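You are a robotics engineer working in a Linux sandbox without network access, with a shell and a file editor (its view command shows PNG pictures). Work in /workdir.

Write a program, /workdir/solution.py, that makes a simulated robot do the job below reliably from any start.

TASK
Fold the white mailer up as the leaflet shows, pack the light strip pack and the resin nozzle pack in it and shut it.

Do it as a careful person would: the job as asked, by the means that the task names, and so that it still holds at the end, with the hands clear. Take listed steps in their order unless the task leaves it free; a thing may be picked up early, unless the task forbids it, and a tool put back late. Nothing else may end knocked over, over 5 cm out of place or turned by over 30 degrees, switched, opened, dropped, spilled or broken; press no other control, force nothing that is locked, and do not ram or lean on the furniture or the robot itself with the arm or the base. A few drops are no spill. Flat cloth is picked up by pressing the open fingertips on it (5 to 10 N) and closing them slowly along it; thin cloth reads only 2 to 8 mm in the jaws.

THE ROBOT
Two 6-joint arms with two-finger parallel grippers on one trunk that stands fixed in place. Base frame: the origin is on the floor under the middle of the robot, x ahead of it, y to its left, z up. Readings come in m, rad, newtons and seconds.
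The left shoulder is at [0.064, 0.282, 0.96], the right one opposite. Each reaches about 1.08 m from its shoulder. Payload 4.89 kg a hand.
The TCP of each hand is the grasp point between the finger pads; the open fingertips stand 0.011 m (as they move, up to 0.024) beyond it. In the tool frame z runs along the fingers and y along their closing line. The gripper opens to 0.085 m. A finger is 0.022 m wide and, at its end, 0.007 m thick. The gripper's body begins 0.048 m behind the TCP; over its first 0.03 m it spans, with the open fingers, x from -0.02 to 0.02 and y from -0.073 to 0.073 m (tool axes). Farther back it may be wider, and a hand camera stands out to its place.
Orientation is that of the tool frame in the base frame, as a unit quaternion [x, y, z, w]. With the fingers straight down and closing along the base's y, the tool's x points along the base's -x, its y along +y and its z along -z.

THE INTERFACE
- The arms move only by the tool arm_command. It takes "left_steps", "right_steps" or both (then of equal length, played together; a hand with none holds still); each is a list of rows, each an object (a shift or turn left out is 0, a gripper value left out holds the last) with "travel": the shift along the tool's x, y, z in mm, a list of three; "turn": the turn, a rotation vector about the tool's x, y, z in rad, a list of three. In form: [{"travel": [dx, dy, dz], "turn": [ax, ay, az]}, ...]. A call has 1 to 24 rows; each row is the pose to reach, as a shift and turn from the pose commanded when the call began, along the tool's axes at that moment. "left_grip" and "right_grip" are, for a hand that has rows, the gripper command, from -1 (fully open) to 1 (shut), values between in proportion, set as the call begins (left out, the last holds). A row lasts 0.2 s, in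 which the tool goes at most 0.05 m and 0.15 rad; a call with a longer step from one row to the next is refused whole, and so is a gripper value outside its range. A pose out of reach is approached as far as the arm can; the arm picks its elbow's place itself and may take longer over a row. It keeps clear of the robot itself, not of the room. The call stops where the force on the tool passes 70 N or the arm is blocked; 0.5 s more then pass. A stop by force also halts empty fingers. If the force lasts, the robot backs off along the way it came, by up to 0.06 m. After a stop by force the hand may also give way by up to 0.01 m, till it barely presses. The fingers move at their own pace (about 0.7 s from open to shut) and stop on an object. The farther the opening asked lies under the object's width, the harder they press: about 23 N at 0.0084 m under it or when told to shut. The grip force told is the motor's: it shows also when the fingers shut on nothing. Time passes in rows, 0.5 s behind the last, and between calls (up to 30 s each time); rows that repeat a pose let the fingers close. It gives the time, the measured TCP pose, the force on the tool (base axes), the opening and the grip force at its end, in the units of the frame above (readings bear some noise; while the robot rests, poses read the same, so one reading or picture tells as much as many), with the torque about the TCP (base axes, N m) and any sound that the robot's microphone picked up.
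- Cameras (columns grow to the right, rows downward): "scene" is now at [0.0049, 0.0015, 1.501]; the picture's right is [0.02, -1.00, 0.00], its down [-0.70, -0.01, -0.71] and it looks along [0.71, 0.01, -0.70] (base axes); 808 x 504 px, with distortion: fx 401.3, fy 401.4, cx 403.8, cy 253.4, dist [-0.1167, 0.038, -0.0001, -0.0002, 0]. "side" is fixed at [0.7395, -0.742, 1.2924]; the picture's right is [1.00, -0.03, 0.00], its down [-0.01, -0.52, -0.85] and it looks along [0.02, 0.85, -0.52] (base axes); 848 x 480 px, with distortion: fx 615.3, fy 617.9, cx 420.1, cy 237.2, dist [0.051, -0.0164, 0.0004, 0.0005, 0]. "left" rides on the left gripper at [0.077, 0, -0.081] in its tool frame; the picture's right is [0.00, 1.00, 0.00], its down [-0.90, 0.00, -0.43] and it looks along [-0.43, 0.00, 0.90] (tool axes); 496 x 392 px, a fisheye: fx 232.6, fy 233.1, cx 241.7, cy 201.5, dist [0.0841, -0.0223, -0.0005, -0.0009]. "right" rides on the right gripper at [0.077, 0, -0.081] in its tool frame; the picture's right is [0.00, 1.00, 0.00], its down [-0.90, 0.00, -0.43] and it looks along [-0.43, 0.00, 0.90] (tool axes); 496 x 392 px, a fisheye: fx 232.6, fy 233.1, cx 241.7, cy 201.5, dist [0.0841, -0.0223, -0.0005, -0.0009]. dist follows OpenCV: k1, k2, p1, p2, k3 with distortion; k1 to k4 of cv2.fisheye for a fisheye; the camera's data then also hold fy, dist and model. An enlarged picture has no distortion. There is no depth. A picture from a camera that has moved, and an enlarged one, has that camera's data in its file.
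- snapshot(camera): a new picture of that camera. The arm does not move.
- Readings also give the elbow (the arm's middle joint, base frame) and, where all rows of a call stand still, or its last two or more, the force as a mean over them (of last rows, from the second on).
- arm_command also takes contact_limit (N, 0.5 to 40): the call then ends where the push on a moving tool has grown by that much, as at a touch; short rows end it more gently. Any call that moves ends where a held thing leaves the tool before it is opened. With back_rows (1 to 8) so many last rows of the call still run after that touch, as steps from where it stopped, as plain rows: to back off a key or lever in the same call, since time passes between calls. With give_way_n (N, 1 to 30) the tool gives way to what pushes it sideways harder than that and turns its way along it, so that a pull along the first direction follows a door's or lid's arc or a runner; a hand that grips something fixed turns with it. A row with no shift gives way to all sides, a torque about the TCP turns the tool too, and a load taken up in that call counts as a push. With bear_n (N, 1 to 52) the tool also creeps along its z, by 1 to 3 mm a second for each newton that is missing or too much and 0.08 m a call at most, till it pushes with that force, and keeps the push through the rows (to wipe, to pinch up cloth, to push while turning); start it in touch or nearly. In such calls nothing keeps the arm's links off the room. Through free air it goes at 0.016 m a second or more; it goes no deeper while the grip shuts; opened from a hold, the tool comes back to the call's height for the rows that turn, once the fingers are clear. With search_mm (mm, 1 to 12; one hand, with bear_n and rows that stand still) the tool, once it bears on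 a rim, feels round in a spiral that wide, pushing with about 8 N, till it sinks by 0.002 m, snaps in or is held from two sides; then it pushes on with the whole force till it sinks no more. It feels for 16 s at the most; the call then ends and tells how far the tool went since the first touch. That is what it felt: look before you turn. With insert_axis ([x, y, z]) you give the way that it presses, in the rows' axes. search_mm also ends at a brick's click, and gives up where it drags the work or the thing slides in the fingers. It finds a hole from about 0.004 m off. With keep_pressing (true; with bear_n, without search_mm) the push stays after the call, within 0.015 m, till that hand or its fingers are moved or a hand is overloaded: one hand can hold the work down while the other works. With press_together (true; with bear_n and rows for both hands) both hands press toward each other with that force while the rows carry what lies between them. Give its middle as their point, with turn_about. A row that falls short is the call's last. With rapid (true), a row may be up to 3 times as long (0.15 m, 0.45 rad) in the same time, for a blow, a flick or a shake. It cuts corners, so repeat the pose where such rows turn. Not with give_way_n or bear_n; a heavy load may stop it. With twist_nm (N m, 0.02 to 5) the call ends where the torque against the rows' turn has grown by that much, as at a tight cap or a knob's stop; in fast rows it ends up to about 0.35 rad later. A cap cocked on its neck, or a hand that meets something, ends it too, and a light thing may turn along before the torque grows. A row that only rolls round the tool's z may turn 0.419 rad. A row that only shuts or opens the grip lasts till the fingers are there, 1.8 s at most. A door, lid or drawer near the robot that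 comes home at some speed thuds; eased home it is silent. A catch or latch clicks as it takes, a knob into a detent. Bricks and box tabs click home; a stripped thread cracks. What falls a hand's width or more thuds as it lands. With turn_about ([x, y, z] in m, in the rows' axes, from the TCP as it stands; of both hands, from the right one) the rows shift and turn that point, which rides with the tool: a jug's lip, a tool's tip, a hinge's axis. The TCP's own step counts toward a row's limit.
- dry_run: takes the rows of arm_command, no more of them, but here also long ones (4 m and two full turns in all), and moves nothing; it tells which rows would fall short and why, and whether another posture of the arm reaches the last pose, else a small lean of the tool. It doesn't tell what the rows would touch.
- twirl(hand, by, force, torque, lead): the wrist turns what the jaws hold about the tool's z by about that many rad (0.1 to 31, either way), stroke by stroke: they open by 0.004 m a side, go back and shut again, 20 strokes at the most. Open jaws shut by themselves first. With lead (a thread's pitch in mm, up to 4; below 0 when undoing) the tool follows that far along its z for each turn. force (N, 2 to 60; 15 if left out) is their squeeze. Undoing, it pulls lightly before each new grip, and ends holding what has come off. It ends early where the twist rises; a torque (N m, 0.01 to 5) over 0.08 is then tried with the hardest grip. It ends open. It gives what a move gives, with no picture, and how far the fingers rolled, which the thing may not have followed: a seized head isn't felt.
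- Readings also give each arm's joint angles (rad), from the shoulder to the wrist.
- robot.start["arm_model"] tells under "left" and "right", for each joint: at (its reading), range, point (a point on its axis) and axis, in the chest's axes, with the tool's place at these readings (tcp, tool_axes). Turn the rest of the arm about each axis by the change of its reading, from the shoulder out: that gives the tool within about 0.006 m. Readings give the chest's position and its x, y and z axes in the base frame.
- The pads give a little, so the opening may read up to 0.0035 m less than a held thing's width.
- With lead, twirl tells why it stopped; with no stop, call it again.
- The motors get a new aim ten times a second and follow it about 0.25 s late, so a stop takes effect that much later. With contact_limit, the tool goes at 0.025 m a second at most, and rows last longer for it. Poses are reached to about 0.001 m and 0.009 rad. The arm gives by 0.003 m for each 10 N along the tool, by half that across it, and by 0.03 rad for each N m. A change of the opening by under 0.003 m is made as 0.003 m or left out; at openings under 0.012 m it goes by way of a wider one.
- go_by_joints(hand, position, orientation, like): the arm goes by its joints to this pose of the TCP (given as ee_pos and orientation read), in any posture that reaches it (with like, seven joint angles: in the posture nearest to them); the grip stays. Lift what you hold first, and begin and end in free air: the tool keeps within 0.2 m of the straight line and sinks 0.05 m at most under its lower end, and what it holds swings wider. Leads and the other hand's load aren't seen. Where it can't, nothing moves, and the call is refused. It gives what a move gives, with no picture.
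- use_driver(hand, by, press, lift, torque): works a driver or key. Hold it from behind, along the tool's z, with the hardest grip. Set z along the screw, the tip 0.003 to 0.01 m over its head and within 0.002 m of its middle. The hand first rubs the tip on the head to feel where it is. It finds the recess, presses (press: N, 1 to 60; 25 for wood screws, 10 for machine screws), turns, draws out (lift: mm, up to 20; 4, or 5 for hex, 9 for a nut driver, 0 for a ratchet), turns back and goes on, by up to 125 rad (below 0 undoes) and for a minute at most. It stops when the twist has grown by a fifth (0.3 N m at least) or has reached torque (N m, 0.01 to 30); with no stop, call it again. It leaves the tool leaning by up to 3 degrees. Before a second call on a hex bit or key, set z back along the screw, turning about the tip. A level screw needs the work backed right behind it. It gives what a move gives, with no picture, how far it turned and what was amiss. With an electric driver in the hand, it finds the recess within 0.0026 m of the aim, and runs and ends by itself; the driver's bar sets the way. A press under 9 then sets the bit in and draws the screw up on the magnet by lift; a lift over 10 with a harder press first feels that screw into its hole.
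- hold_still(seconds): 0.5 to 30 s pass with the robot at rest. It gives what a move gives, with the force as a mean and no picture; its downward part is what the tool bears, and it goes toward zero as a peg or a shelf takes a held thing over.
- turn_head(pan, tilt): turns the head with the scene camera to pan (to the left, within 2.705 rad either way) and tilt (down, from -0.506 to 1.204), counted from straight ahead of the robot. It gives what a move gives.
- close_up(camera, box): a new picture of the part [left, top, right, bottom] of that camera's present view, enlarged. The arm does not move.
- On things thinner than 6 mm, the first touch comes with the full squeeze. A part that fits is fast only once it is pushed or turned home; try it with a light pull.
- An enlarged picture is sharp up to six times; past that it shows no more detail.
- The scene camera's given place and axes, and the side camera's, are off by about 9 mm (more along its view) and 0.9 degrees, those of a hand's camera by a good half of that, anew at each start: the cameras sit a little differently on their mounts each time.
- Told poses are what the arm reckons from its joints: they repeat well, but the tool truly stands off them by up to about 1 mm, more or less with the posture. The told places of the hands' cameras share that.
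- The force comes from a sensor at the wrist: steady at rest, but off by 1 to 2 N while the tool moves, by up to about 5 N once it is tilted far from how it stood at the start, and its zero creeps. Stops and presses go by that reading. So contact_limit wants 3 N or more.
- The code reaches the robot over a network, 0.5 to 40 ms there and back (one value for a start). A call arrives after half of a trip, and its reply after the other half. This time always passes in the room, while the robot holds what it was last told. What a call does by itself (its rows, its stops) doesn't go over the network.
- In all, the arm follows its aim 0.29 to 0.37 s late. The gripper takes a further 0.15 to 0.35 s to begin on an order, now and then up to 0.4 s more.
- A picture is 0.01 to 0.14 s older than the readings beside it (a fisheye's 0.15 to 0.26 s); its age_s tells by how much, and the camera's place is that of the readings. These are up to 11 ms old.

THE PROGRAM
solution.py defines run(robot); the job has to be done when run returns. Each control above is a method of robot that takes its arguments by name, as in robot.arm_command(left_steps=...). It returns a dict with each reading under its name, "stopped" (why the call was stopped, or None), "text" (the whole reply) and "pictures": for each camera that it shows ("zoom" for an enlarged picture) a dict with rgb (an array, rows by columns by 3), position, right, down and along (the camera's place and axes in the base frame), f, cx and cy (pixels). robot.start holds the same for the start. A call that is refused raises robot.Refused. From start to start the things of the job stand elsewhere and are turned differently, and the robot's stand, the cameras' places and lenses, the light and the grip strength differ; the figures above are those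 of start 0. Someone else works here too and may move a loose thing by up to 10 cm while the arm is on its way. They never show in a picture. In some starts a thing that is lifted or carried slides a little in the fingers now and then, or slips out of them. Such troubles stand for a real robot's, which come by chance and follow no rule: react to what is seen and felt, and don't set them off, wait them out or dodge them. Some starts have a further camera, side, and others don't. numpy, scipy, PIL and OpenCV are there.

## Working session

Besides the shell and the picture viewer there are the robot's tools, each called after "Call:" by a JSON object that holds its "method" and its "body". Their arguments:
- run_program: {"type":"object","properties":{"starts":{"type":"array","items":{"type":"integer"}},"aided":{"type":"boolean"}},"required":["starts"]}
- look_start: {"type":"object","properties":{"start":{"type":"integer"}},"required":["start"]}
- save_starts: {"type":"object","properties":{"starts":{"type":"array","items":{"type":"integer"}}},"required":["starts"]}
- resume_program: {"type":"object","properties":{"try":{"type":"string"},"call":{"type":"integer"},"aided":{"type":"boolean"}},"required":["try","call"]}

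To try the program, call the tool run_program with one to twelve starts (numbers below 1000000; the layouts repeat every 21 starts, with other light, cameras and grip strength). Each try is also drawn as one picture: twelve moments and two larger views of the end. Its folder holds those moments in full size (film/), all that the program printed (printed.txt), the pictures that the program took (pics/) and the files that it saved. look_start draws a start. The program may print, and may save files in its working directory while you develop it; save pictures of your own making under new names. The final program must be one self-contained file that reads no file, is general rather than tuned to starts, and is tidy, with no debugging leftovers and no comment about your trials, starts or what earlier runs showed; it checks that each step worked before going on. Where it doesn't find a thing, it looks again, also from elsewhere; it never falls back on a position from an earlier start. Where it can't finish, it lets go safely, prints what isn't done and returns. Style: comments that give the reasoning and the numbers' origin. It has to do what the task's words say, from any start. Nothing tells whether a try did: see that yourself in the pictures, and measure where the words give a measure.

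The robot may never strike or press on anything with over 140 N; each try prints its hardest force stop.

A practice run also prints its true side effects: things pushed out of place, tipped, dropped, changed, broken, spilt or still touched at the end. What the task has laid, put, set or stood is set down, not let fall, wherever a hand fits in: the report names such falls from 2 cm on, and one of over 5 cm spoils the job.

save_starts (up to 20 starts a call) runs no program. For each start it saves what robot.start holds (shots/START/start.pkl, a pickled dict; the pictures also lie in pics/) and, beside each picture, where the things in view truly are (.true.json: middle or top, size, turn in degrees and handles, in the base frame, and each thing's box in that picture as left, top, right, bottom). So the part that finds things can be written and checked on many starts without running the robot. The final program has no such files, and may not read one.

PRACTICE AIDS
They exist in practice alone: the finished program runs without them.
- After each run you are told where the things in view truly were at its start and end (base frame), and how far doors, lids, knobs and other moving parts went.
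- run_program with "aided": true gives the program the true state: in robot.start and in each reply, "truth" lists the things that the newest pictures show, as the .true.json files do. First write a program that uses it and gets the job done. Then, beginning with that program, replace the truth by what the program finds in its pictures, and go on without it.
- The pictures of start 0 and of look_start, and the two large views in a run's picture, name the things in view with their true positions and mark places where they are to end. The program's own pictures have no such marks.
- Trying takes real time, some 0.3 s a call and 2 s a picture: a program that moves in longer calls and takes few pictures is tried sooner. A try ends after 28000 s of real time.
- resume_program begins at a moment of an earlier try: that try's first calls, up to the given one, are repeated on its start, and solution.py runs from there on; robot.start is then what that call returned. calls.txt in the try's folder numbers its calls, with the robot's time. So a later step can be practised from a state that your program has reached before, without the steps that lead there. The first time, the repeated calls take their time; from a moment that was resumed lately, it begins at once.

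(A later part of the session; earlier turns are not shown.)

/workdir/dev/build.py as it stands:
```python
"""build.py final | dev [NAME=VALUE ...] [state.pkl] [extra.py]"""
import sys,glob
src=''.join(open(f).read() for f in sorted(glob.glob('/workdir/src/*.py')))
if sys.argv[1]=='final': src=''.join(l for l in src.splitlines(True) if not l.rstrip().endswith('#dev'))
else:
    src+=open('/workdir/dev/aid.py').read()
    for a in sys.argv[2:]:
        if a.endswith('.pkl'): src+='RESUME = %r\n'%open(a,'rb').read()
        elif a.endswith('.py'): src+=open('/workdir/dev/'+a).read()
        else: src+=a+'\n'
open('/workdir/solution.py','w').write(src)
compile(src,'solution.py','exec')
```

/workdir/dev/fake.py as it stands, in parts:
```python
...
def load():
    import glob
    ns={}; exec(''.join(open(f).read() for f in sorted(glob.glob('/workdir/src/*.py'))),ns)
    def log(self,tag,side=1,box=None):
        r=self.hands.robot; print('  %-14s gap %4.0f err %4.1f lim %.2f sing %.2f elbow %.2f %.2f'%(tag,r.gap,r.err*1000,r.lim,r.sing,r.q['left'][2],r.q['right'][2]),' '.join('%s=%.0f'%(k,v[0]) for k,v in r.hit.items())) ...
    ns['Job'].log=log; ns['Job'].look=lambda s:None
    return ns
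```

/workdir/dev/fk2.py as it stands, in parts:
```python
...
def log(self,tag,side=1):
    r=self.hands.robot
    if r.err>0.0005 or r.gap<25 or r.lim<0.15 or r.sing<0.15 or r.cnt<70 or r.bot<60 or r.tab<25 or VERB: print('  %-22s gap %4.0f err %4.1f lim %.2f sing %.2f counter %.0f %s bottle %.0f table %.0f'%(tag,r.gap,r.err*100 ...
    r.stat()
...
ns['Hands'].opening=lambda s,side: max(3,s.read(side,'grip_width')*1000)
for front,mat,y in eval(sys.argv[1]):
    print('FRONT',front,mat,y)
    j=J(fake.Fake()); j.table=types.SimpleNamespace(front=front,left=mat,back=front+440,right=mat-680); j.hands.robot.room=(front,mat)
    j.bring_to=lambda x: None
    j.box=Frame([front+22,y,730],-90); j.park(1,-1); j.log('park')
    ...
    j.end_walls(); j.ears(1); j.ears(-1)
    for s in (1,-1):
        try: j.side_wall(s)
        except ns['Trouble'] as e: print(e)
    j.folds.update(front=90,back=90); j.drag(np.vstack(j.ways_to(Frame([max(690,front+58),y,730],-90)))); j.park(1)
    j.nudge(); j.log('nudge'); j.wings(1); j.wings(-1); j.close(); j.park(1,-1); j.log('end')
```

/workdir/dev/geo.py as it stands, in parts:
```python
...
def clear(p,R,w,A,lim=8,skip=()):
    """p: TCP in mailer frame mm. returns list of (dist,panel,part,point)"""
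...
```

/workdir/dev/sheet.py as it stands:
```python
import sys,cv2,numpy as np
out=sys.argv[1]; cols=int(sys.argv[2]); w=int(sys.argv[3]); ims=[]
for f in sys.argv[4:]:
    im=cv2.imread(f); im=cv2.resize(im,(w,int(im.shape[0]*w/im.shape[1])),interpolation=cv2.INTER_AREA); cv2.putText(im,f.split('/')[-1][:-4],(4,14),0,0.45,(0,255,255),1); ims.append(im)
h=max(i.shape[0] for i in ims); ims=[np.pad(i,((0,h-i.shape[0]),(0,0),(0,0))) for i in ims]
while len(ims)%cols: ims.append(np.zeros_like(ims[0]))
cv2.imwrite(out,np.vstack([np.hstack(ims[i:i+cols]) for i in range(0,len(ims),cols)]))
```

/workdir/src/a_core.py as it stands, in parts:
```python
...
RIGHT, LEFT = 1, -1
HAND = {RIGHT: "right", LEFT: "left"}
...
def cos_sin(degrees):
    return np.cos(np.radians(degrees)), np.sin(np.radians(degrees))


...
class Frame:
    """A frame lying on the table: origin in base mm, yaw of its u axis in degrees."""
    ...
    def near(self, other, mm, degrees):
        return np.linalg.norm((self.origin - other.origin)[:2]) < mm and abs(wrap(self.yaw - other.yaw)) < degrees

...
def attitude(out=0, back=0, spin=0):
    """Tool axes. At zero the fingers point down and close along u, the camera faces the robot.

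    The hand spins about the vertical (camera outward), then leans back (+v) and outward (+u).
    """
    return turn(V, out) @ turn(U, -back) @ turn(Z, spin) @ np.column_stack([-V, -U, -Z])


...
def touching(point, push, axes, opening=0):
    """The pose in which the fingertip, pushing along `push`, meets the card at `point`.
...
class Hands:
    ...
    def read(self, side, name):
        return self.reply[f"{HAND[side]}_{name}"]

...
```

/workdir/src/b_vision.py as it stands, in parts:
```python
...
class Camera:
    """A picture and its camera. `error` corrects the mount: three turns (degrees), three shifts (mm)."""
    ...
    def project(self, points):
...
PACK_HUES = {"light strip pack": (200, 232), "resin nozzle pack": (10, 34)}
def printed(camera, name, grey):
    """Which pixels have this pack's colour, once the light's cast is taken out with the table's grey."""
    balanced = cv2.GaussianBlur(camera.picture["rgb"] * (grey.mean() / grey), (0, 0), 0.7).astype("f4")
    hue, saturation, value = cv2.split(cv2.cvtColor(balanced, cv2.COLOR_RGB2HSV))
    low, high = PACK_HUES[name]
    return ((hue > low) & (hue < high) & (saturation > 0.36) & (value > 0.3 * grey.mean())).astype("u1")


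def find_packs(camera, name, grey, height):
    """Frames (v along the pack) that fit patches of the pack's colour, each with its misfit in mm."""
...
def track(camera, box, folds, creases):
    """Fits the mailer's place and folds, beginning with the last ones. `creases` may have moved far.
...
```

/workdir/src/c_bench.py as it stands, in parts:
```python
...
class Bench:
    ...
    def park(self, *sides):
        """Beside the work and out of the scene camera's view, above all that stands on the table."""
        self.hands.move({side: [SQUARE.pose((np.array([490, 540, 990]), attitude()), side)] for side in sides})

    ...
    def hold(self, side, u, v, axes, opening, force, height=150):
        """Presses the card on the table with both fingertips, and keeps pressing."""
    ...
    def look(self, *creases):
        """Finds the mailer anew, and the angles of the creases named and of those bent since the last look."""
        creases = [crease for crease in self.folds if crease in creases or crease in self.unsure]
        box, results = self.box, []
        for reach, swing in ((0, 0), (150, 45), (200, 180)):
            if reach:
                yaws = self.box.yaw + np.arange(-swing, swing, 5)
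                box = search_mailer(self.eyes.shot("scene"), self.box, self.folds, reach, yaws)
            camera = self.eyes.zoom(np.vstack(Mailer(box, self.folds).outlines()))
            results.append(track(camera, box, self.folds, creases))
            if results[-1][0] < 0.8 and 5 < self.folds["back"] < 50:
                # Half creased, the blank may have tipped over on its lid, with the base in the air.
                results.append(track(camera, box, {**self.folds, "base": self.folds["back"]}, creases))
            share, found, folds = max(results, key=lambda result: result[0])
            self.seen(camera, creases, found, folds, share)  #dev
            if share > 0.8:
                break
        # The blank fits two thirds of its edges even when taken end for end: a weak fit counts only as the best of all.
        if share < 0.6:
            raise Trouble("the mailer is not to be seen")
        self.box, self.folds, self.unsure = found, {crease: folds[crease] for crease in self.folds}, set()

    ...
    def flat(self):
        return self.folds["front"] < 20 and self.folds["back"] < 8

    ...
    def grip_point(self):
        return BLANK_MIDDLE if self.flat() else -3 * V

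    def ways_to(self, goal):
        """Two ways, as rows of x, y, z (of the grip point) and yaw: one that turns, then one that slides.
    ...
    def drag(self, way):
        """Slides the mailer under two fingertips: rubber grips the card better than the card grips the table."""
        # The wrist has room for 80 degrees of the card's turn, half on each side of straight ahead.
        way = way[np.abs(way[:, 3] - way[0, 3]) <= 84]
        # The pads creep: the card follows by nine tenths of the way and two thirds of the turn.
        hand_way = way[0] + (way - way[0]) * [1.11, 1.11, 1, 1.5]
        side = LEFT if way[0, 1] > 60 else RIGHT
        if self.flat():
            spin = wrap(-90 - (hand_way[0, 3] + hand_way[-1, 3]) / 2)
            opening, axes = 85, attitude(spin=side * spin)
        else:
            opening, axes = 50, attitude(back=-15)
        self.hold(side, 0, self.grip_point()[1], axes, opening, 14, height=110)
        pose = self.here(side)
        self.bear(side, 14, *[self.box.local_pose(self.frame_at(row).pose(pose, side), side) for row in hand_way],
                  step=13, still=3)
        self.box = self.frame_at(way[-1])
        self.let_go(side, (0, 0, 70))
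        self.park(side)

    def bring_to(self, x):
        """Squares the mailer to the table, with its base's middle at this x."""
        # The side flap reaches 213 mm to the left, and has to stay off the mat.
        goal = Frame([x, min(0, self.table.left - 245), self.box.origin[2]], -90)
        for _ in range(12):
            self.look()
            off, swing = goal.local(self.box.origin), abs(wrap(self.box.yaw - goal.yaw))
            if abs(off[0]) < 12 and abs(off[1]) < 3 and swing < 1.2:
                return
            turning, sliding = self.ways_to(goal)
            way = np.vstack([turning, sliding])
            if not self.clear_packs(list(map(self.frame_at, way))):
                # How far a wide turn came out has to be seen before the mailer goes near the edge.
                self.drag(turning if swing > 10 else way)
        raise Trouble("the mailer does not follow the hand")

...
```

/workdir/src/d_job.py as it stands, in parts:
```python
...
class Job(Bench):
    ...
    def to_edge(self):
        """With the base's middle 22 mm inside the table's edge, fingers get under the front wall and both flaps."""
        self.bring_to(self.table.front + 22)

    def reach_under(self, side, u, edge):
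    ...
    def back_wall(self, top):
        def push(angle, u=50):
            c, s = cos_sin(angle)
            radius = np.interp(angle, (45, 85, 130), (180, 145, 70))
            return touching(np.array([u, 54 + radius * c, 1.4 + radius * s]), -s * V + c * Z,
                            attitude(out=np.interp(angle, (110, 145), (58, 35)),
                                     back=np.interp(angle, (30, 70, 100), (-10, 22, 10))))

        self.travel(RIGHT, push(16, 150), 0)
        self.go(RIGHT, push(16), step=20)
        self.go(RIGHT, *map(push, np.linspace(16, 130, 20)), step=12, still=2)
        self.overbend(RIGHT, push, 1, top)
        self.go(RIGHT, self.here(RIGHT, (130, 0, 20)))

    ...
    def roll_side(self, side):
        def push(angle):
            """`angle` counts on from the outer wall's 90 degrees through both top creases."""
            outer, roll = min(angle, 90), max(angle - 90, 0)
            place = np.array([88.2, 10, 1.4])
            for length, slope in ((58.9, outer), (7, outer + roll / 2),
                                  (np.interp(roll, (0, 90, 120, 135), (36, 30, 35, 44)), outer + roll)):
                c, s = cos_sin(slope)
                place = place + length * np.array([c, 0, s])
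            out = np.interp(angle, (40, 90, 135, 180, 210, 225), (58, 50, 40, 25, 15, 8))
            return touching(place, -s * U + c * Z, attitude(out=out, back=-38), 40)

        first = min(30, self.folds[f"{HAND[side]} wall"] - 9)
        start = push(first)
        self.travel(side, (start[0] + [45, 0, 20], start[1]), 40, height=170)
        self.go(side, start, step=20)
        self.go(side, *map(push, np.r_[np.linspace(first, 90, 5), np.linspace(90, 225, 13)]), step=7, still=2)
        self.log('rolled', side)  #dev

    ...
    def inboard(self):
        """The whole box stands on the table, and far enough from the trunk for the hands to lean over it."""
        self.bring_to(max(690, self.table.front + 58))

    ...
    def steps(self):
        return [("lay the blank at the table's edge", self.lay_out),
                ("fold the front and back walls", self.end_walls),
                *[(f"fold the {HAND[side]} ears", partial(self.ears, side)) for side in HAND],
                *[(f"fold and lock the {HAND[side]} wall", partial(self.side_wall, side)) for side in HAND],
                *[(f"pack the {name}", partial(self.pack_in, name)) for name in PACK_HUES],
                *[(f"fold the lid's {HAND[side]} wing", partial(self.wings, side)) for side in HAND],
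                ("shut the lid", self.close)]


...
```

View /tmp/c.png

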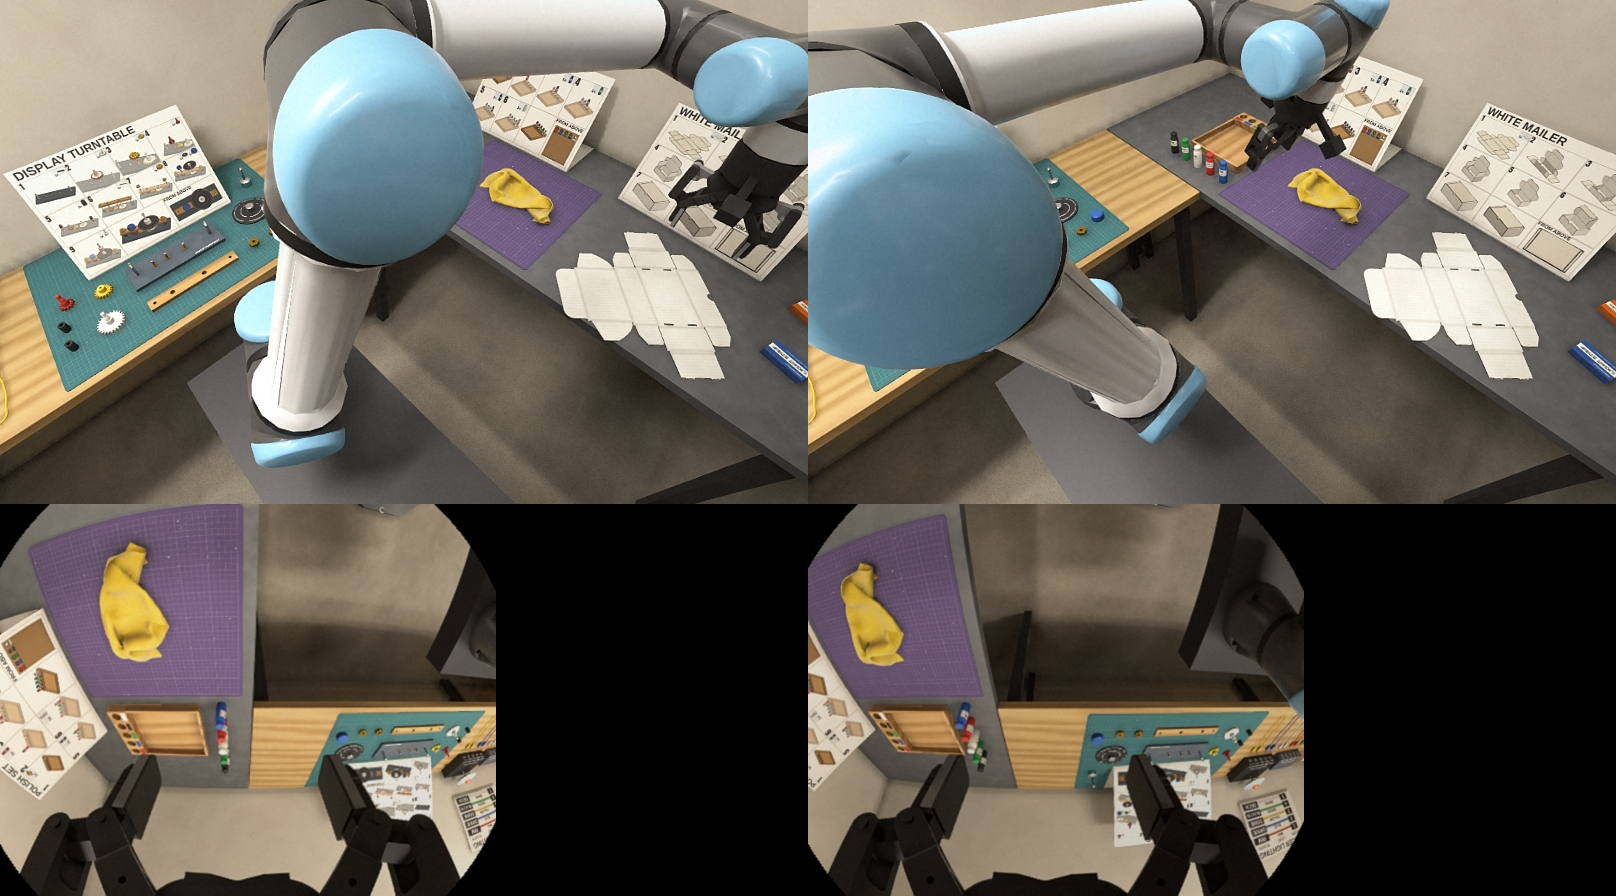

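```bash
cd /workdir
python3 - <<'EOF'
p='/workdir/src/c_bench.py'; s=open(p).read()
s=s.replace('''    def bring_to(self, x):
        """Squares the mailer to the table, with its base's middle at this x."""
        # The side flap reaches 213 mm to the left, and has to stay off the mat.
        goal = Frame([x, min(0, self.table.left - 245), self.box.origin[2]], -90)
''','''    def bring_to(self, x, y):
        """Squares the mailer to the table, with its base's middle at this place."""
        goal = Frame([x, y, self.box.origin[2]], -90)
''').replace("abs(off[0]) < 12","abs(off[0]) < 10")
s=s.replace('''            if results[-1][0] < 0.8 and 5 < self.folds["back"] < 50:
''','''            if results[-1][0] < 0.8 and not self.flat():
                results.append(track(camera, box, self.folds, list(self.folds)))
            if results[-1][0] < 0.8 and 5 < self.folds["back"] < 50:
''')
s=s.replace("side = LEFT if way[0, 1] > 60 else RIGHT","side = LEFT if way[0, 1] > 80 else RIGHT")
open(p,'w').write(s)
p='/workdir/src/d_job.py'; s=open(p).read()
s=s.replace('''        self.bring_to(self.table.front + 22)
''','''        # The left flap reaches out 213 mm and has to stay off the mat. Once it is folded, the mailer moves
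        # farther left: the right wrist then works low and wide, and needs that room beside the bench.
        self.bring_to(self.table.front + 22, self.table.left - (238 if self.folds["left wall"] < 80 else 185))
''')
s=s.replace("self.bring_to(max(690, self.table.front + 58))","self.bring_to(max(690, self.table.front + 58), max(self.table.left - 238, -20))")
s=s.replace("push(16, 150)","push(16, 120)")
s=s.replace("first = min(30, self.folds[f\"{HAND[side]} wall\"] - 9)","first = min(35, self.folds[f\"{HAND[side]} wall\"] - 9)")
s=s.replace("(start[0] + [45, 0, 20], start[1]), 40, height=170)","(start[0] + [30, 0, 15], start[1]), 40, height=170)")
s=s.replace("partial(self.side_wall, side)) for side in HAND]","partial(self.side_wall, side)) for side in (LEFT, RIGHT)]")
open(p,'w').write(s)
p='/workdir/dev/fk2.py'; s=open(p).read()
s=s.replace("for front,mat,y in","for front,mat in").replace("print('FRONT',front,mat,y)","print('FRONT',front,mat); y=mat-238")
s=s.replace("j.bring_to=lambda x: None","""def bring(x,y,j=j):
        g=Frame([x,y,730],-90)
        if not g.near(j.box,3,1): j.drag(np.vstack(j.ways_to(g))); j.log('drag'); j.box=g
    j.bring_to=bring""").replace("for s in (1,-1):","for s in (-1,1):").replace("j.drag(np.vstack(j.ways_to(Frame([max(690,front+58),y,730],-90)))); j.park(1)","j.inboard()")
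open(p,'w').write(s)
EOF
(python3 dev/fk2.py "((590,291),(590,134))" > /tmp/a.txt &  python3 dev/fk2.py "((690,291),(690,134))" > /tmp/b.txt; wait); cat /tmp/a.txt /tmp/b.txt
cat > /tmp/t.py <<'EOF'
exec(open('/workdir/dev/vlib.py').read())
import geo
for first,off in ((35,(30,0,15)),(35,(30,0,60)),(35,(30,0,40)),(35,(15,0,7))):
    def push(angle):
        outer, roll = min(angle, 90), max(angle - 90, 0)
        place = np.array([88.2, 10, 1.4])
        for length, slope in ((58.9, outer), (7, outer + roll / 2),(np.interp(roll, (0, 90, 120, 135), (36, 30, 35, 44)), outer + roll)):
            c, s = cos_sin(slope); place = place + length * np.array([c, 0, s])
        out = np.interp(angle, (40, 90, 135, 180, 210, 225), (58, 50, 40, 25, 15, 8))
        return touching(place, -s * U + c * Z, attitude(out=out, back=-38), 40)
    p,R=push(first)
    print(off,(p+off).round(),[geo.clear(p+off,R,40,dict(front=90,back=90,Rout=a,Rfe=90,Rbe=90,lid=-10),30)[:1] for a in (44,50)])
EOF
python3 /tmp/t.py
```

```text
FRONT 590 291
  look@fold              gap  178 err  0.1 lim 0.81 sing 0.53 counter 63 [139. 230.  46.] bottle 254 table 58
  drag                   gap    7 err  0.1 lim 0.84 sing 0.99 counter 117 [596. -72. 260.] bottle 155 table 79
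  rolled                 gap   33 err  0.1 lim 0.42 sing 0.74 counter 64 [231.   2. 109.] bottle 180 table 44
  touch                  gap   23 err  0.0 lim 1.03 sing 0.93 counter 352 [72.  4. 51.] bottle 446 table 80
FRONT 590 134
  drag                   gap    7 err  0.1 lim 0.82 sing 0.99 counter 234 [439. -72. 260.] bottle 253 table 79
  touch                  gap   23 err  0.1 lim 0.73 sing 0.98 counter 350 [72.  4. 51.] bottle 467 table 80
FRONT 690 291
  look@fold              gap  178 err  0.1 lim 0.26 sing 0.53 counter 63 [139. 230.  46.] bottle 217 table 58
  drag                   gap    7 err  0.1 lim 0.89 sing 0.99 counter 117 [ 596. -172.  260.] bottle 138 table 79
  rolled                 gap   33 err  0.1 lim 0.66 sing 0.74 counter 64 [231.   2. 109.] bottle 180 table 44
  touch                  gap   23 err  0.1 lim 1.01 sing 0.95 counter 350 [72.  4. 51.] bottle 440 table 80
  drag                   gap   10 err  0.1 lim 0.90 sing 1.00 counter 554 [ 6. -4. 22.] bottle 705 table 78
FRONT 690 134
  drag                   gap    7 err  0.1 lim 0.89 sing 1.00 counter 234 [ 439. -172.  260.] bottle 271 table 79
  touch                  gap   23 err  0.1 lim 0.99 sing 0.98 counter 352 [72.  4. 51.] bottle 467 table 80
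(30, 0, 15) [230.   2.  52.] [[(15.0, 'table', 'coupler-', [])], [(15.0, 'table', 'coupler-', [])]]
(30, 0, 60) [230.   2.  97.] [[(26.7, 'Rin', 'pad+', [198, 7, 101])], [(30.0, 'Rin', 'pad+', [195, 7, 107])]]
(30, 0, 40) [230.   2.  77.] [[(18.0, 'Rin', 'pad+', [195, 7, 87])], [(28.1, 'Rin', 'pad+', [195, 7, 87])]]
(15, 0, 7) [215.   2.  44.] [[(7.0, 'table', 'coupler-', [])], [(7.0, 'table', 'coupler-', [])]]
```

```bash
cd /workdir; python3 - <<'EOF'
p='/workdir/src/c_bench.py'; s=open(p).read()
s=s.replace('''        self.hold(side, 0, self.grip_point()[1], axes, opening, 14, height=110)
''','''        self.park(-side)
        self.hold(side, 0, self.grip_point()[1], axes, opening, 14, height=110)
''')
open(p,'w').write(s)
EOF
cat > dev/lg.sh <<'EOF'
#!/bin/bash
# short log: drops uneventful looks
for r in "$@"; do echo "##### $r"; python3 - "$r" <<'PY'
import sys,re
for l in open(f'/workdir/runs/{sys.argv[1]}/full.log'):
    l=l.rstrip()
    if l.startswith('  felt'): continue
    m=re.match(r'  look #\d+ ([\d.]+) moved \[ *(-?\d+) +(-?\d+)\] (-?[\d.]+) \| box \[ *(-?\d+) +(-?\d+) +(-?\d+)\] (-?\d+) t(\d+) (.*)\| ?(.*)',l)
    if m:
        g=m.groups()
        if float(g[0])>=0.8 and max(abs(int(g[i])) for i in (1,2,4,5))<3 and abs(float(g[3]))<1 and abs(int(g[7]))<2 and not g[9].strip(): continue
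    print(re.sub(r' +',' ',l).replace('| box','|')[:200])
PY
done
EOF
chmod +x dev/lg.sh; python3 dev/build.py dev
```

```text
(no output)
```

Call:
{"method": "run_program", "body": {"starts": [8,9], "aided": true}}

```text
start 8: the program ran to its end; ended at 45 s after 30 calls; force stops 0; side effects: none; picture: runs/046_start8/film.png
truly, at the start (base frame, m): white mailer middle [0.821, 0.107, 0.732], turned 67.0 degrees; light strip pack middle [0.869, -0.229, 0.738], turned 62.0 degrees; white mailer inside top [0.817, 0.109, 0.734], turned 67.0 degrees; resin nozzle pack middle [0.707, -0.334, 0.738], turned -102.0 degrees; white mailer lid middle [0.668, 0.172, 0.733], turned to 0.0 degrees (shut 90.0, open 0.0); white mailer tuck flap middle [0.596, 0.202, 0.733], turned to -0.0 degrees (shut 90.0, open 0.0); white mailer left lid wing middle [0.629, 0.081, 0.732], turned to -0.0 degrees (shut 90.0, open 0.0); white mailer right lid wing middle [0.706, 0.263, 0.733], turned to 0.0 degrees (shut 90.0, open 0.0); white mailer back wall middle [0.743, 0.14, 0.733], turned to 0.0 degrees (shut 90.0, open 0.0); white mailer left back ear middle [0.703, 0.039, 0.732], turned to 0.0 degrees (shut 90.0, open 0.0); white mailer right back ear middle [0.787, 0.239, 0.733], turned to -0.0 degrees (shut 90.0, open 0.0); white mailer left outer wall middle [0.775, -0.001, 0.732], turned to 0.2 degrees (shut 90.0, open 0.0); white mailer right outer wall middle [0.866, 0.216, 0.733], turned to 0.0 degrees (shut 90.0, open 0.0); white mailer left wall top middle [0.762, -0.032, 0.732], turned to 0.0 degrees (shut 90.0, open 0.0); white mailer right wall top middle [0.879, 0.246, 0.733], turned to 0.0 degrees (shut 90.0, open 0.0); white mailer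 left inner wall middle [0.749, -0.061, 0.732], turned to 0.0 degrees (shut 90.0, open 0.0)
truly, at the end (base frame, m): white mailer middle [0.821, 0.107, 0.732], turned 67.0 degrees; light strip pack middle [0.869, -0.229, 0.738], turned 62.0 degrees; white mailer inside top [0.817, 0.109, 0.734], turned 67.0 degrees; resin nozzle pack middle [0.707, -0.334, 0.738], turned -102.0 degrees; white mailer back wall middle [0.743, 0.14, 0.733], turned to 0.0 degrees (shut 90.0, open 0.0); white mailer right back ear middle [0.787, 0.239, 0.733], turned to -0.0 degrees (shut 90.0, open 0.0); white mailer lid middle [0.668, 0.172, 0.733], turned to 0.0 degrees (shut 90.0, open 0.0); white mailer left back ear middle [0.703, 0.039, 0.732], turned to 0.0 degrees (shut 90.0, open 0.0); white mailer right outer wall middle [0.866, 0.216, 0.733], turned to 0.0 degrees (shut 90.0, open 0.0); white mailer front wall middle [0.897, 0.075, 0.732], turned to 0.0 degrees (shut 90.0, open 0.0); white mailer left outer wall middle [0.775, -0.001, 0.732], turned to 0.2 degrees (shut 90.0, open 0.0); white mailer right lid wing middle [0.706, 0.263, 0.733], turned to 0.0 degrees (shut 90.0, open 0.0); white mailer right wall top middle [0.879, 0.246, 0.733], turned to 0.0 degrees (shut 90.0, open 0.0); white mailer left lid wing middle [0.629, 0.081, 0.732], turned to -0.0 degrees (shut 90.0, open 0.0); white mailer left wall top middle [0.762, -0.032, 0.732], turned to 0.0 degrees (shut 90.0, open 0.0); white mailer right front ear middle [0.938, 0.175, 0.733], turned to -0.0 degrees (shut 90.0, open 0.0)
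truly, parts that move: white mailer lid turns from 90 (shut) to 0 (open) degrees: 0 at the start, 0 to 0 on the way, 0 at the end; white mailer tuck flap turns from 90 (shut) to 0 (open) degrees: -0 at the start, -0 to -0 on the way, -0 at the end; white mailer left lid wing turns from 90 (shut) to 0 (open) degrees: -0 at the start, -0 to -0 on the way, -0 at the end; white mailer right lid wing turns from 90 (shut) to 0 (open) degrees: 0 at the start, 0 to 0 on the way, 0 at the end; white mailer back wall turns from 90 (shut) to 0 (open) degrees: 0 at the start, 0 to 0 on the way, 0 at the end; white mailer left back ear turns from 90 (shut) to 0 (open) degrees: 0 at the start, 0 to 0 on the way, 0 at the end; white mailer right back ear turns from 90 (shut) to 0 (open) degrees: -0 at the start, -0 to -0 on the way, -0 at the end; white mailer left outer wall turns from 90 (shut) to 0 (open) degrees: 0.2 at the start, 0.2 to 0.2 on the way, 0.2 at the end
While trying to lay the blank at the table's edge: a hand was stopped (out of reach).
While trying to lay the blank at the table's edge: a hand was stopped (out of reach).

start 9: the program ran to its end; ended at 521 s after 349 calls; force stops 0; side effects: pk cloth was pushed out of place; mailer is still touched; mailer back is still touched; picture: runs/046_start9/film.png
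truly, at the start (base frame, m): white mailer middle [0.765, 0.146, 0.733], turned -25.0 degrees; light strip pack middle [0.693, -0.212, 0.738], turned -21.0 degrees; white mailer inside top [0.767, 0.149, 0.735], turned -25.0 degrees; resin nozzle pack middle [0.712, -0.092, 0.738], turned -15.0 degrees; white mailer left wall top middle [0.629, 0.21, 0.733], turned to -0.2 degrees (shut 90.0, open 0.0); white mailer left inner wall middle [0.599, 0.223, 0.733], turned to -0.1 degrees (shut 90.0, open 0.0); white mailer left outer wall middle [0.658, 0.196, 0.733], turned to -1.1 degrees (shut 90.0, open 0.0); white mailer left back ear middle [0.702, 0.266, 0.735], turned to 0.0 degrees (shut 90.0, open 0.0); white mailer left front ear middle [0.632, 0.118, 0.733], turned to -0.0 degrees (shut 90.0, open 0.0); white mailer left lid wing middle [0.746, 0.338, 0.738], turned to 0.1 degrees (shut 90.0, open 0.0); white mailer back wall middle [0.801, 0.222, 0.734], turned to 1.1 degrees (shut 90.0, open 0.0); white mailer front wall middle [0.73, 0.071, 0.732], turned to 0.3 degrees (shut 90.0, open 0.0); white mailer lid middle [0.835, 0.296, 0.738], turned to 0.8 degrees (shut 90.0, open 0.0); white mailer tuck flap middle [0.868, 0.366, 0.741], turned to 0.1 degrees (shut 90.0, open 0.0); white mailer right back ear middle [0.898, 0.174, 0.734], turned to -0.0 degrees (shut 90.0, open 0.0); white mailer right outer wall middle [0.872, 0.096, 0.732], turned to 0.6 degrees (shut 90.0, open 0.0)
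truly, at the end (base frame, m): white mailer middle [0.579, 0.025, 0.732], turned -72.0 degrees; light strip pack middle [0.682, -0.265, 0.738], turned -4.0 degrees; white mailer inside top [0.583, 0.026, 0.733], turned -72.0 degrees; resin nozzle pack middle [0.804, -0.281, 0.738], turned -1.0 degrees; white mailer back wall middle [0.659, 0.051, 0.731], turned to 0.0 degrees (shut 90.0, open 0.0); white mailer front wall middle [0.5, 0.0, 0.732], turned to 1.2 degrees (shut 90.0, open 0.0); white mailer left front ear middle [0.468, 0.104, 0.732], turned to 0.2 degrees (shut 90.0, open 0.0); white mailer right back ear middle [0.69, -0.053, 0.732], turned to 0.8 degrees (shut 90.0, open 0.0); white mailer right outer wall middle [0.615, -0.087, 0.732], turned to 0.8 degrees (shut 90.0, open 0.0); white mailer lid middle [0.737, 0.075, 0.734], turned to 2.6 degrees (shut 90.0, open 0.0); white mailer right lid wing middle [0.767, -0.018, 0.734], turned to 0.4 degrees (shut 90.0, open 0.0); white mailer right wall top middle [0.625, -0.119, 0.732], turned to 0.1 degrees (shut 90.0, open 0.0); white mailer left back ear middle [0.624, 0.154, 0.732], turned to 1.2 degrees (shut 90.0, open 0.0); white mailer left outer wall middle [0.543, 0.138, 0.732], turned to 0.8 degrees (shut 90.0, open 0.0); white mailer right front ear middle [0.534, -0.103, 0.732], turned to 0.6 degrees (shut 90.0, open 0.0); white mailer left lid wing middle [0.707, 0.169, 0.734], turned to 1.2 degrees (shut 90.0, open 0.0)
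truly, parts that move: white mailer left wall top turns from 90 (shut) to 0 (open) degrees: -0.2 at the start, -0.2 to 0.9 on the way, -0 at the end; white mailer left inner wall turns from 90 (shut) to 0 (open) degrees: -0.1 at the start, -0.1 to 0.7 on the way, 0.1 at the end; white mailer left outer wall turns from 90 (shut) to 0 (open) degrees: -1.1 at the start, -1.1 to 2.1 on the way, 0.8 at the end; white mailer left back ear turns from 90 (shut) to 0 (open) degrees: 0 at the start, 0 to 1.4 on the way, 1.2 at the end; white mailer left front ear turns from 90 (shut) to 0 (open) degrees: -0 at the start, -0 to 1.2 on the way, 0.2 at the end; white mailer left lid wing turns from 90 (shut) to 0 (open) degrees: 0.1 at the start, -0.2 to 5.6 on the way, 1.2 at the end; white mailer back wall turns from 90 (shut) to 0 (open) degrees: 1.1 at the start, -1.5 to 70.7 on the way, 0 at the end; white mailer front wall turns from 90 (shut) to 0 (open) degrees: 0.3 at the start, -0.1 to 8.5 on the way, 1.2 at the end
While trying to lay the blank at the table's edge: the mailer does not follow the hand.
While trying to fold the front and back walls: a hand was stopped (out of reach).
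```

```bash
cd /workdir; dev/lg.sh 046_start8 046_start9
```

```text
##### 046_start8
== lay the blank at the table's edge #0 t=0 real 0
 look #15 0.99 moved [0 0] 0.4 | [8 3 2] 1 t0 |
 calibrated [820.2 107.5 729.6 67.5] [-0.3, 0.16, -0.68, -2.41, 0.84, -8.62, -0.07, -0.31, -1.28, -2.19, -4.34, -0.88] ['0.85', '0.96', '0.88', '0.99'] box [ 0 -1 2] -1 t0
TROUBLE a hand was stopped (out of reach) ['lay_out:1015', 'to_edge:995', 'bring_to:853', 'clear_packs:952', 'find_pack:873', 'travel:652', 'go:632', 'move:195']
 trouble: #20 t=28 [ 6 50 205] F [0 0 0] w85 box [ 0 -1 2] -0 t0
== lay the blank at the table's edge #25 t=38 real 41
TROUBLE a hand was stopped (out of reach) ['lay_out:1015', 'to_edge:995', 'bring_to:853', 'clear_packs:952', 'find_pack:873', 'travel:652', 'go:632', 'move:195']
 trouble: #30 t=45 [ 7 49 205] F [0 0 0] w85 box [ 0 -1 2] -0 t0
END #30 real 49
##### 046_start9
== lay the blank at the table's edge #0 t=0 real 0
 look #15 0.91 moved [-1 1] -0.2 | [ 1 -6 3] 0 t1 |
 calibrated [765.9 145.3 727.5 335.3] [0.58, -0.2, -0.68, 0.97, 1.45, 15.2, -0.71, 0.2, -1.18, 1.95, -12.23, 8.69] ['0.81', '0.97', '0.83', '0.86'] box [-1 0 5] -0 t1
 light strip pack #24 true [ 84. -355. 10.] -86 t0 ['1.1 [ 87. -354.5] -86']
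 grip 48.1 3.9: #28 t=32 [ 90 -354 9] F [-1 0 0] w48 box [-1 0 5] -0 t1
 resin nozzle pack #42 true [ 51. -238. 10.] -80 t0 ['0.7 [ 53.2 -238. ] -80']
 grip 47.6 6.9: #46 t=55 [ 56 -238 9] F [-1 0 0] w48 box [-1 0 5] -0 t1
 look #72 0.06 moved [0 0] -0.5 | [-55 -17 6] -42 t2 |
 look #74 0.93 moved [-53 -15] -40.8 | [ 0 -3 6] -1 t2 |
 look #81 0.98 moved [0 0] -0.1 | [ 0 -3 6] -1 t2 back=2 lid=2 |
 look #92 0.93 moved [-3 27] -6.2 | [-1 -1 4] -1 t1 |
 look #109 0.95 moved [0 0] -4.3 | [-3 -2 4] -1 t1 |
 look #116 0.95 moved [0 0] -0.0 | [-3 -2 4] -1 t1 |
 look #125 0.92 moved [ 0 11] 1.3 | [-3 -2 4] -1 t1 |
 look #132 0.97 moved [0 0] 0.1 | [-3 -2 4] -1 t1 |
 look #141 0.93 moved [-2 8] 2.8 | [-3 -2 4] -1 t1 |
 look #148 0.97 moved [0 0] 0.1 | [-3 -2 4] -1 t1 |
 look #157 0.93 moved [-4 7] 1.4 | [-3 -2 4] -0 t1 |
 look #173 0.92 moved [-1 18] 5.5 | [-3 -1 4] -0 t1 |
 look #180 0.97 moved [0 0] 0.1 | [-3 -2 4] -1 t1 |
 look #189 0.93 moved [-5 20] 5.0 | [-3 -2 4] -1 t1 |
 look #196 0.97 moved [0 0] 0.1 | [-3 -2 4] -1 t1 |
 look #205 0.95 moved [-5 10] 2.0 | [-3 -1 4] -1 t1 |
 look #212 0.98 moved [0 0] 0.1 | [-3 -1 4] -1 t1 |
TROUBLE the mailer does not follow the hand ['lay_out:1015', 'to_edge:995', 'bring_to:856']
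 trouble: #221 t=323 [543 -76 249] F [-1 0 0] w85 box [-5 51 4] -8 t1
== lay the blank at the table's edge #224 t=327 real 1201
 look #226 0.15 moved [-9 0] -5.1 | [-1 51 4] -3 t1 |
 look #228 0.93 moved [-3 53] -7.4 | [-2 -2 4] -1 t1 |
 look #235 0.98 moved [0 0] 0.1 | [-2 -2 4] -1 t1 Lwing=6 |
 look #244 0.09 moved [-2 5] 3.3 | [ 32 130 4] -10 t0 |
 look #246 0.91 moved [ 24 138] -6.6 | [-2 -2 4] -0 t0 |
 look #253 0.90 moved [0 0] 0.2 | [-1 -2 4] -1 t0 Lwing=1 |
 look #263 0.94 moved [17 3] -8.3 | [-2 -2 4] -1 t0 |
 look #279 0.94 moved [6 4] -5.1 | [-2 -2 4] -1 t0 |
 look #294 0.93 moved [5 2] -1.9 | [-3 -2 4] -1 t0 |
 look #310 0.92 moved [7 0] 0.6 | [-3 -2 4] -1 t0 |
 look #322 0.92 moved [0 0] -0.0 | [-3 -1 4] -1 t0 |
 calibrated [615.1 49. 729.4 268.9] [0.63, -0.87, 0.43, 4.35, 2.61, 12.67, -0.09, 0.72, 0.33, -7.17, -1.13, 13.23] ['0.93', '0.88', '0.96', '0.85'] box [ 1 -1 3] 1 t0
== fold the front and back walls #322 t=464 real 1761 {'left': 291, 'front': 593, 'right': -398, 'back': 1045}
 look #325 0.99 moved [0 0] 0.0 | [ 1 -1 3] 1 t0 tuck=-2 |
 look #329 0.99 moved [-1 4] -0.1 | [ 1 -1 3] 1 t0 |
 base up: #334 t=489 [ 33 2 139] F [ 2 -6 -3] w0 box [ 1 36 54] 1 t71 back=71 front=8 lid=3 Lout=2
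 look #345 0.13 moved [2 5] 2.0 | [ 22 -45 3] 17 t0 back=0 front=1 | back:-22/0
 look #347 0.92 moved [ 24 -39] 18.0 | [ 1 -1 3] 1 t0 | back:-1/0
TROUBLE a hand was stopped (out of reach) ['end_walls:1026', 'fold:985', 'front_wall:1080', 'reach_under:1000', 'travel:652', 'go:632', 'move:195']
 trouble: #349 t=521 [27 57 3] F [-1 -6 28] w63 box [ 1 -1 3] 1 t0
END #349 real 1886
```

```bash
cd /workdir; ls runs/046_start9/pics | head -14; ls runs/046_start8/pics | sed -n 1,60p | grep png | tr '\n' ' '; python3 - <<'EOF'
import cv2,glob,numpy as np,pickle
def looks(r):
    f=open(f'runs/{r}/data.pkl','rb'); out=[]
    while True:
        try: out.append(pickle.load(f))
        except EOFError: return out
L=[d for k,d in looks('046_start9') if k=='look']
print([d['n'] for d in L])
sel=[d for d in L if d['n'] in (15,74,92,125,228,246)]
ims=[cv2.resize(cv2.imdecode(d['pic']['rgb'],1)[...,::-1],(606,378)) for d in sel]
cv2.imwrite('/tmp/c.png',np.vstack([np.hstack(ims[:2]),np.hstack(ims[2:4]),np.hstack(ims[4:6])]))
EOF
```

```text
000_left.json
000_left.png
000_right.json
000_right.png
000_scene.json
000_scene.png
000_side.json
000_side.png
002_scene.json
002_scene.png
003_zoom.json
003_zoom.png
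004_zoom.json
004_zoom.png
000_left.png 000_right.png 000_scene.png 000_side.png 002_scene.png 003_zoom.png 004_zoom.png 008_right.png 012_right.png 016_right.png 018_zoom.png 019_scene.png 020_zoom.png 021_scene.png 024_zoom.png 033_zoom.png 034_scene.png 037_zoom.png [15, 17, 35, 53, 60, 72, 74, 81, 92, 99, 109, 116, 125, 132, 141, 148, 157, 164, 173, 180, 189, 196, 205, 212, 226, 228, 235, 244, 246, 253, 263, 270, 279, 286, 294, 301, 310, 322, 323, 325, 329, 345, 347]
```

View /tmp/c.png

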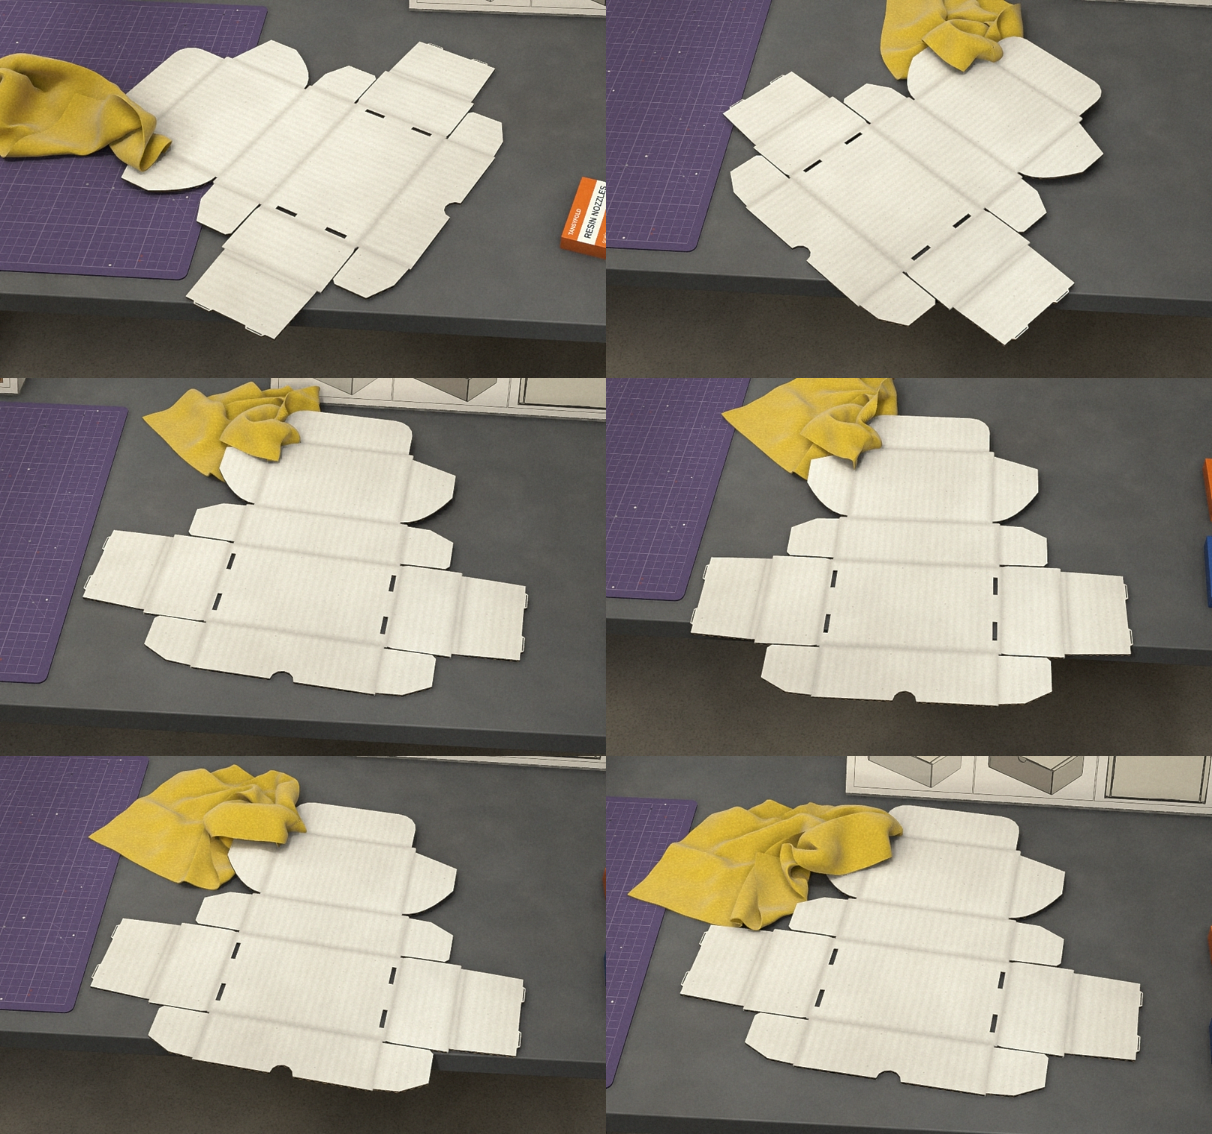

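```bash
cd /workdir; python3 dev/sheet.py /tmp/c.png 2 606 runs/046_start8/pics/019_scene.png runs/046_start8/pics/020_zoom.png shots/10/pics/000_scene.png shots/17/pics/000_scene.png
```

```text
(no output)
```

View /tmp/c.png

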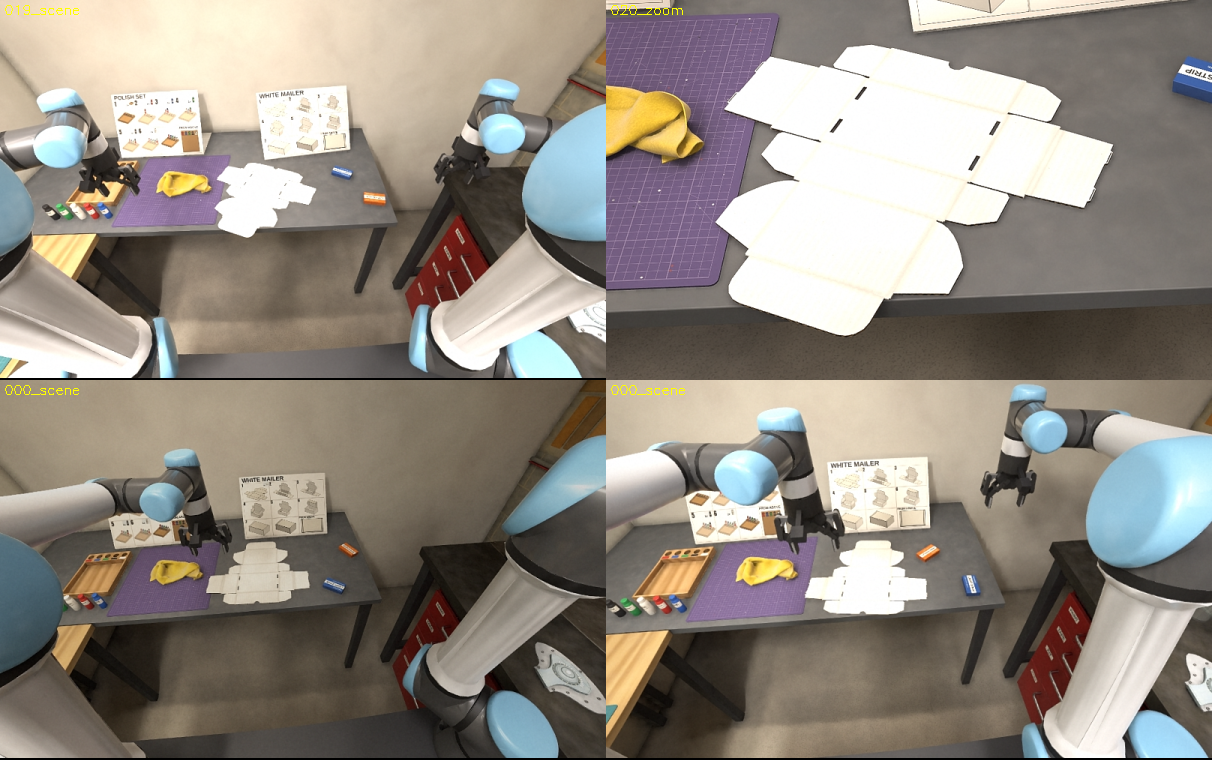

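```bash
cd /workdir; cat >> dev/vlib.py <<'EOF'
def stream(r):
    f=open(f'/workdir/runs/{r}/data.pkl','rb'); out=[]
    while True:
        try: out.append(pickle.load(f))
        except EOFError: return out
def fat(p):
    p=dict(p); p['rgb']=cv2.imdecode(p['rgb'],1)
    if 'hands' in p: p['hands']=cv2.imdecode(p['hands'],0)
    return p
def pic(r,n):
    p=json.load(open(f'/workdir/runs/{r}/pics/{n}.json')); p['rgb']=cv2.imread(f'/workdir/runs/{r}/pics/{n}.png')[...,::-1].copy(); return p
EOF
cat > /tmp/t.py <<'EOF'
exec(open('/workdir/dev/vlib.py').read())
st=pickle.load(open('runs/046_start8/state_25.pkl','rb')); print(st['table'],st['greys'])
c=Camera(pic('046_start8','021_scene'),st['errors']['scene'])
for n in PACK_HUES: print(n,[(m,f.origin,f.yaw) for m,f in find_packs(c,n,st['greys']['scene'],730)])
EOF
python3 /tmp/t.py; cat runs/046_start8/calls.txt | sed -n 14,22p
```

```text
{'left': np.float64(288.96026014275674), 'front': np.float64(592.2486168071961), 'right': np.float64(-395.03973985724326), 'back': np.float64(1010.7486168071961)} {'right': array([109.,  97.,  96.]), 'scene': array([126., 119., 118.])}
light strip pack [(np.float64(11.89856493939022), array([693.3, 738.3, 730. ]), np.float64(-47.507390260439145))]
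resin nozzle pack [(np.float64(1.2865212009881877), array([ 714.3, -334.2,  730. ]), np.float64(170.6749686242977)), (np.float64(6.27708386326843), array([767.5 , 729.12, 730.  ]), np.float64(89.93159422315672)), (np.float64(14.206303208139357), array([1131.36,  507.4 ,  730.  ]), np.float64(22.37823104920582))]
14 21.8 s arm_command
15 21.8 s close_up
16 22.4 s snapshot
17 22.4 s close_up
18 22.6 s snapshot
19 28.1 s arm_command
20 28.1 s close_up
21 29.8 s arm_command
22 31.4 s arm_command
```

```bash
cd /workdir; cat > /tmp/t.py <<'EOF'
exec(open('/workdir/dev/vlib.py').read())
st=pickle.load(open('runs/046_start8/state_25.pkl','rb'))
c=Camera(pic('046_start8','021_scene'),st['errors']['scene']); g=st['greys']['scene']
p=c.project(np.array([869,-229,745.])).astype(int); sl=np.s_[p[1]-18:p[1]+18,p[0]-25:p[0]+25]
b=cv2.GaussianBlur(c.picture['rgb']*(g.mean()/g),(0,0),0.7).astype('f4'); h=cv2.cvtColor(b,cv2.COLOR_RGB2HSV)[sl]
m=printed(c,'light strip pack',g)[sl]
k=h[...,1]>0.3
print(np.percentile(h[k],[5,25,50,75,95],axis=0), m.sum(),k.sum())
o=cv2.morphologyEx(m,cv2.MORPH_OPEN,np.ones((3,3),'u1'))
cv2.imwrite('/tmp/c.png',cv2.resize(np.hstack([c.picture['rgb'][sl][...,::-1],np.dstack([m*255]*3),np.dstack([o*255]*3)]),None,fx=7,fy=7,interpolation=0))
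print(0.9*(730-c.position[2])/c.axes[2,2]/c.picture['f'])
EOF
python3 /tmp/t.py
```

```text
[[215.47   0.32 111.28]
 [217.24   0.38 126.59]
 [218.47   0.45 164.02]
 [219.68   0.54 191.1 ]
 [220.47   0.58 213.74]] 196 240
2.792588842209531
```

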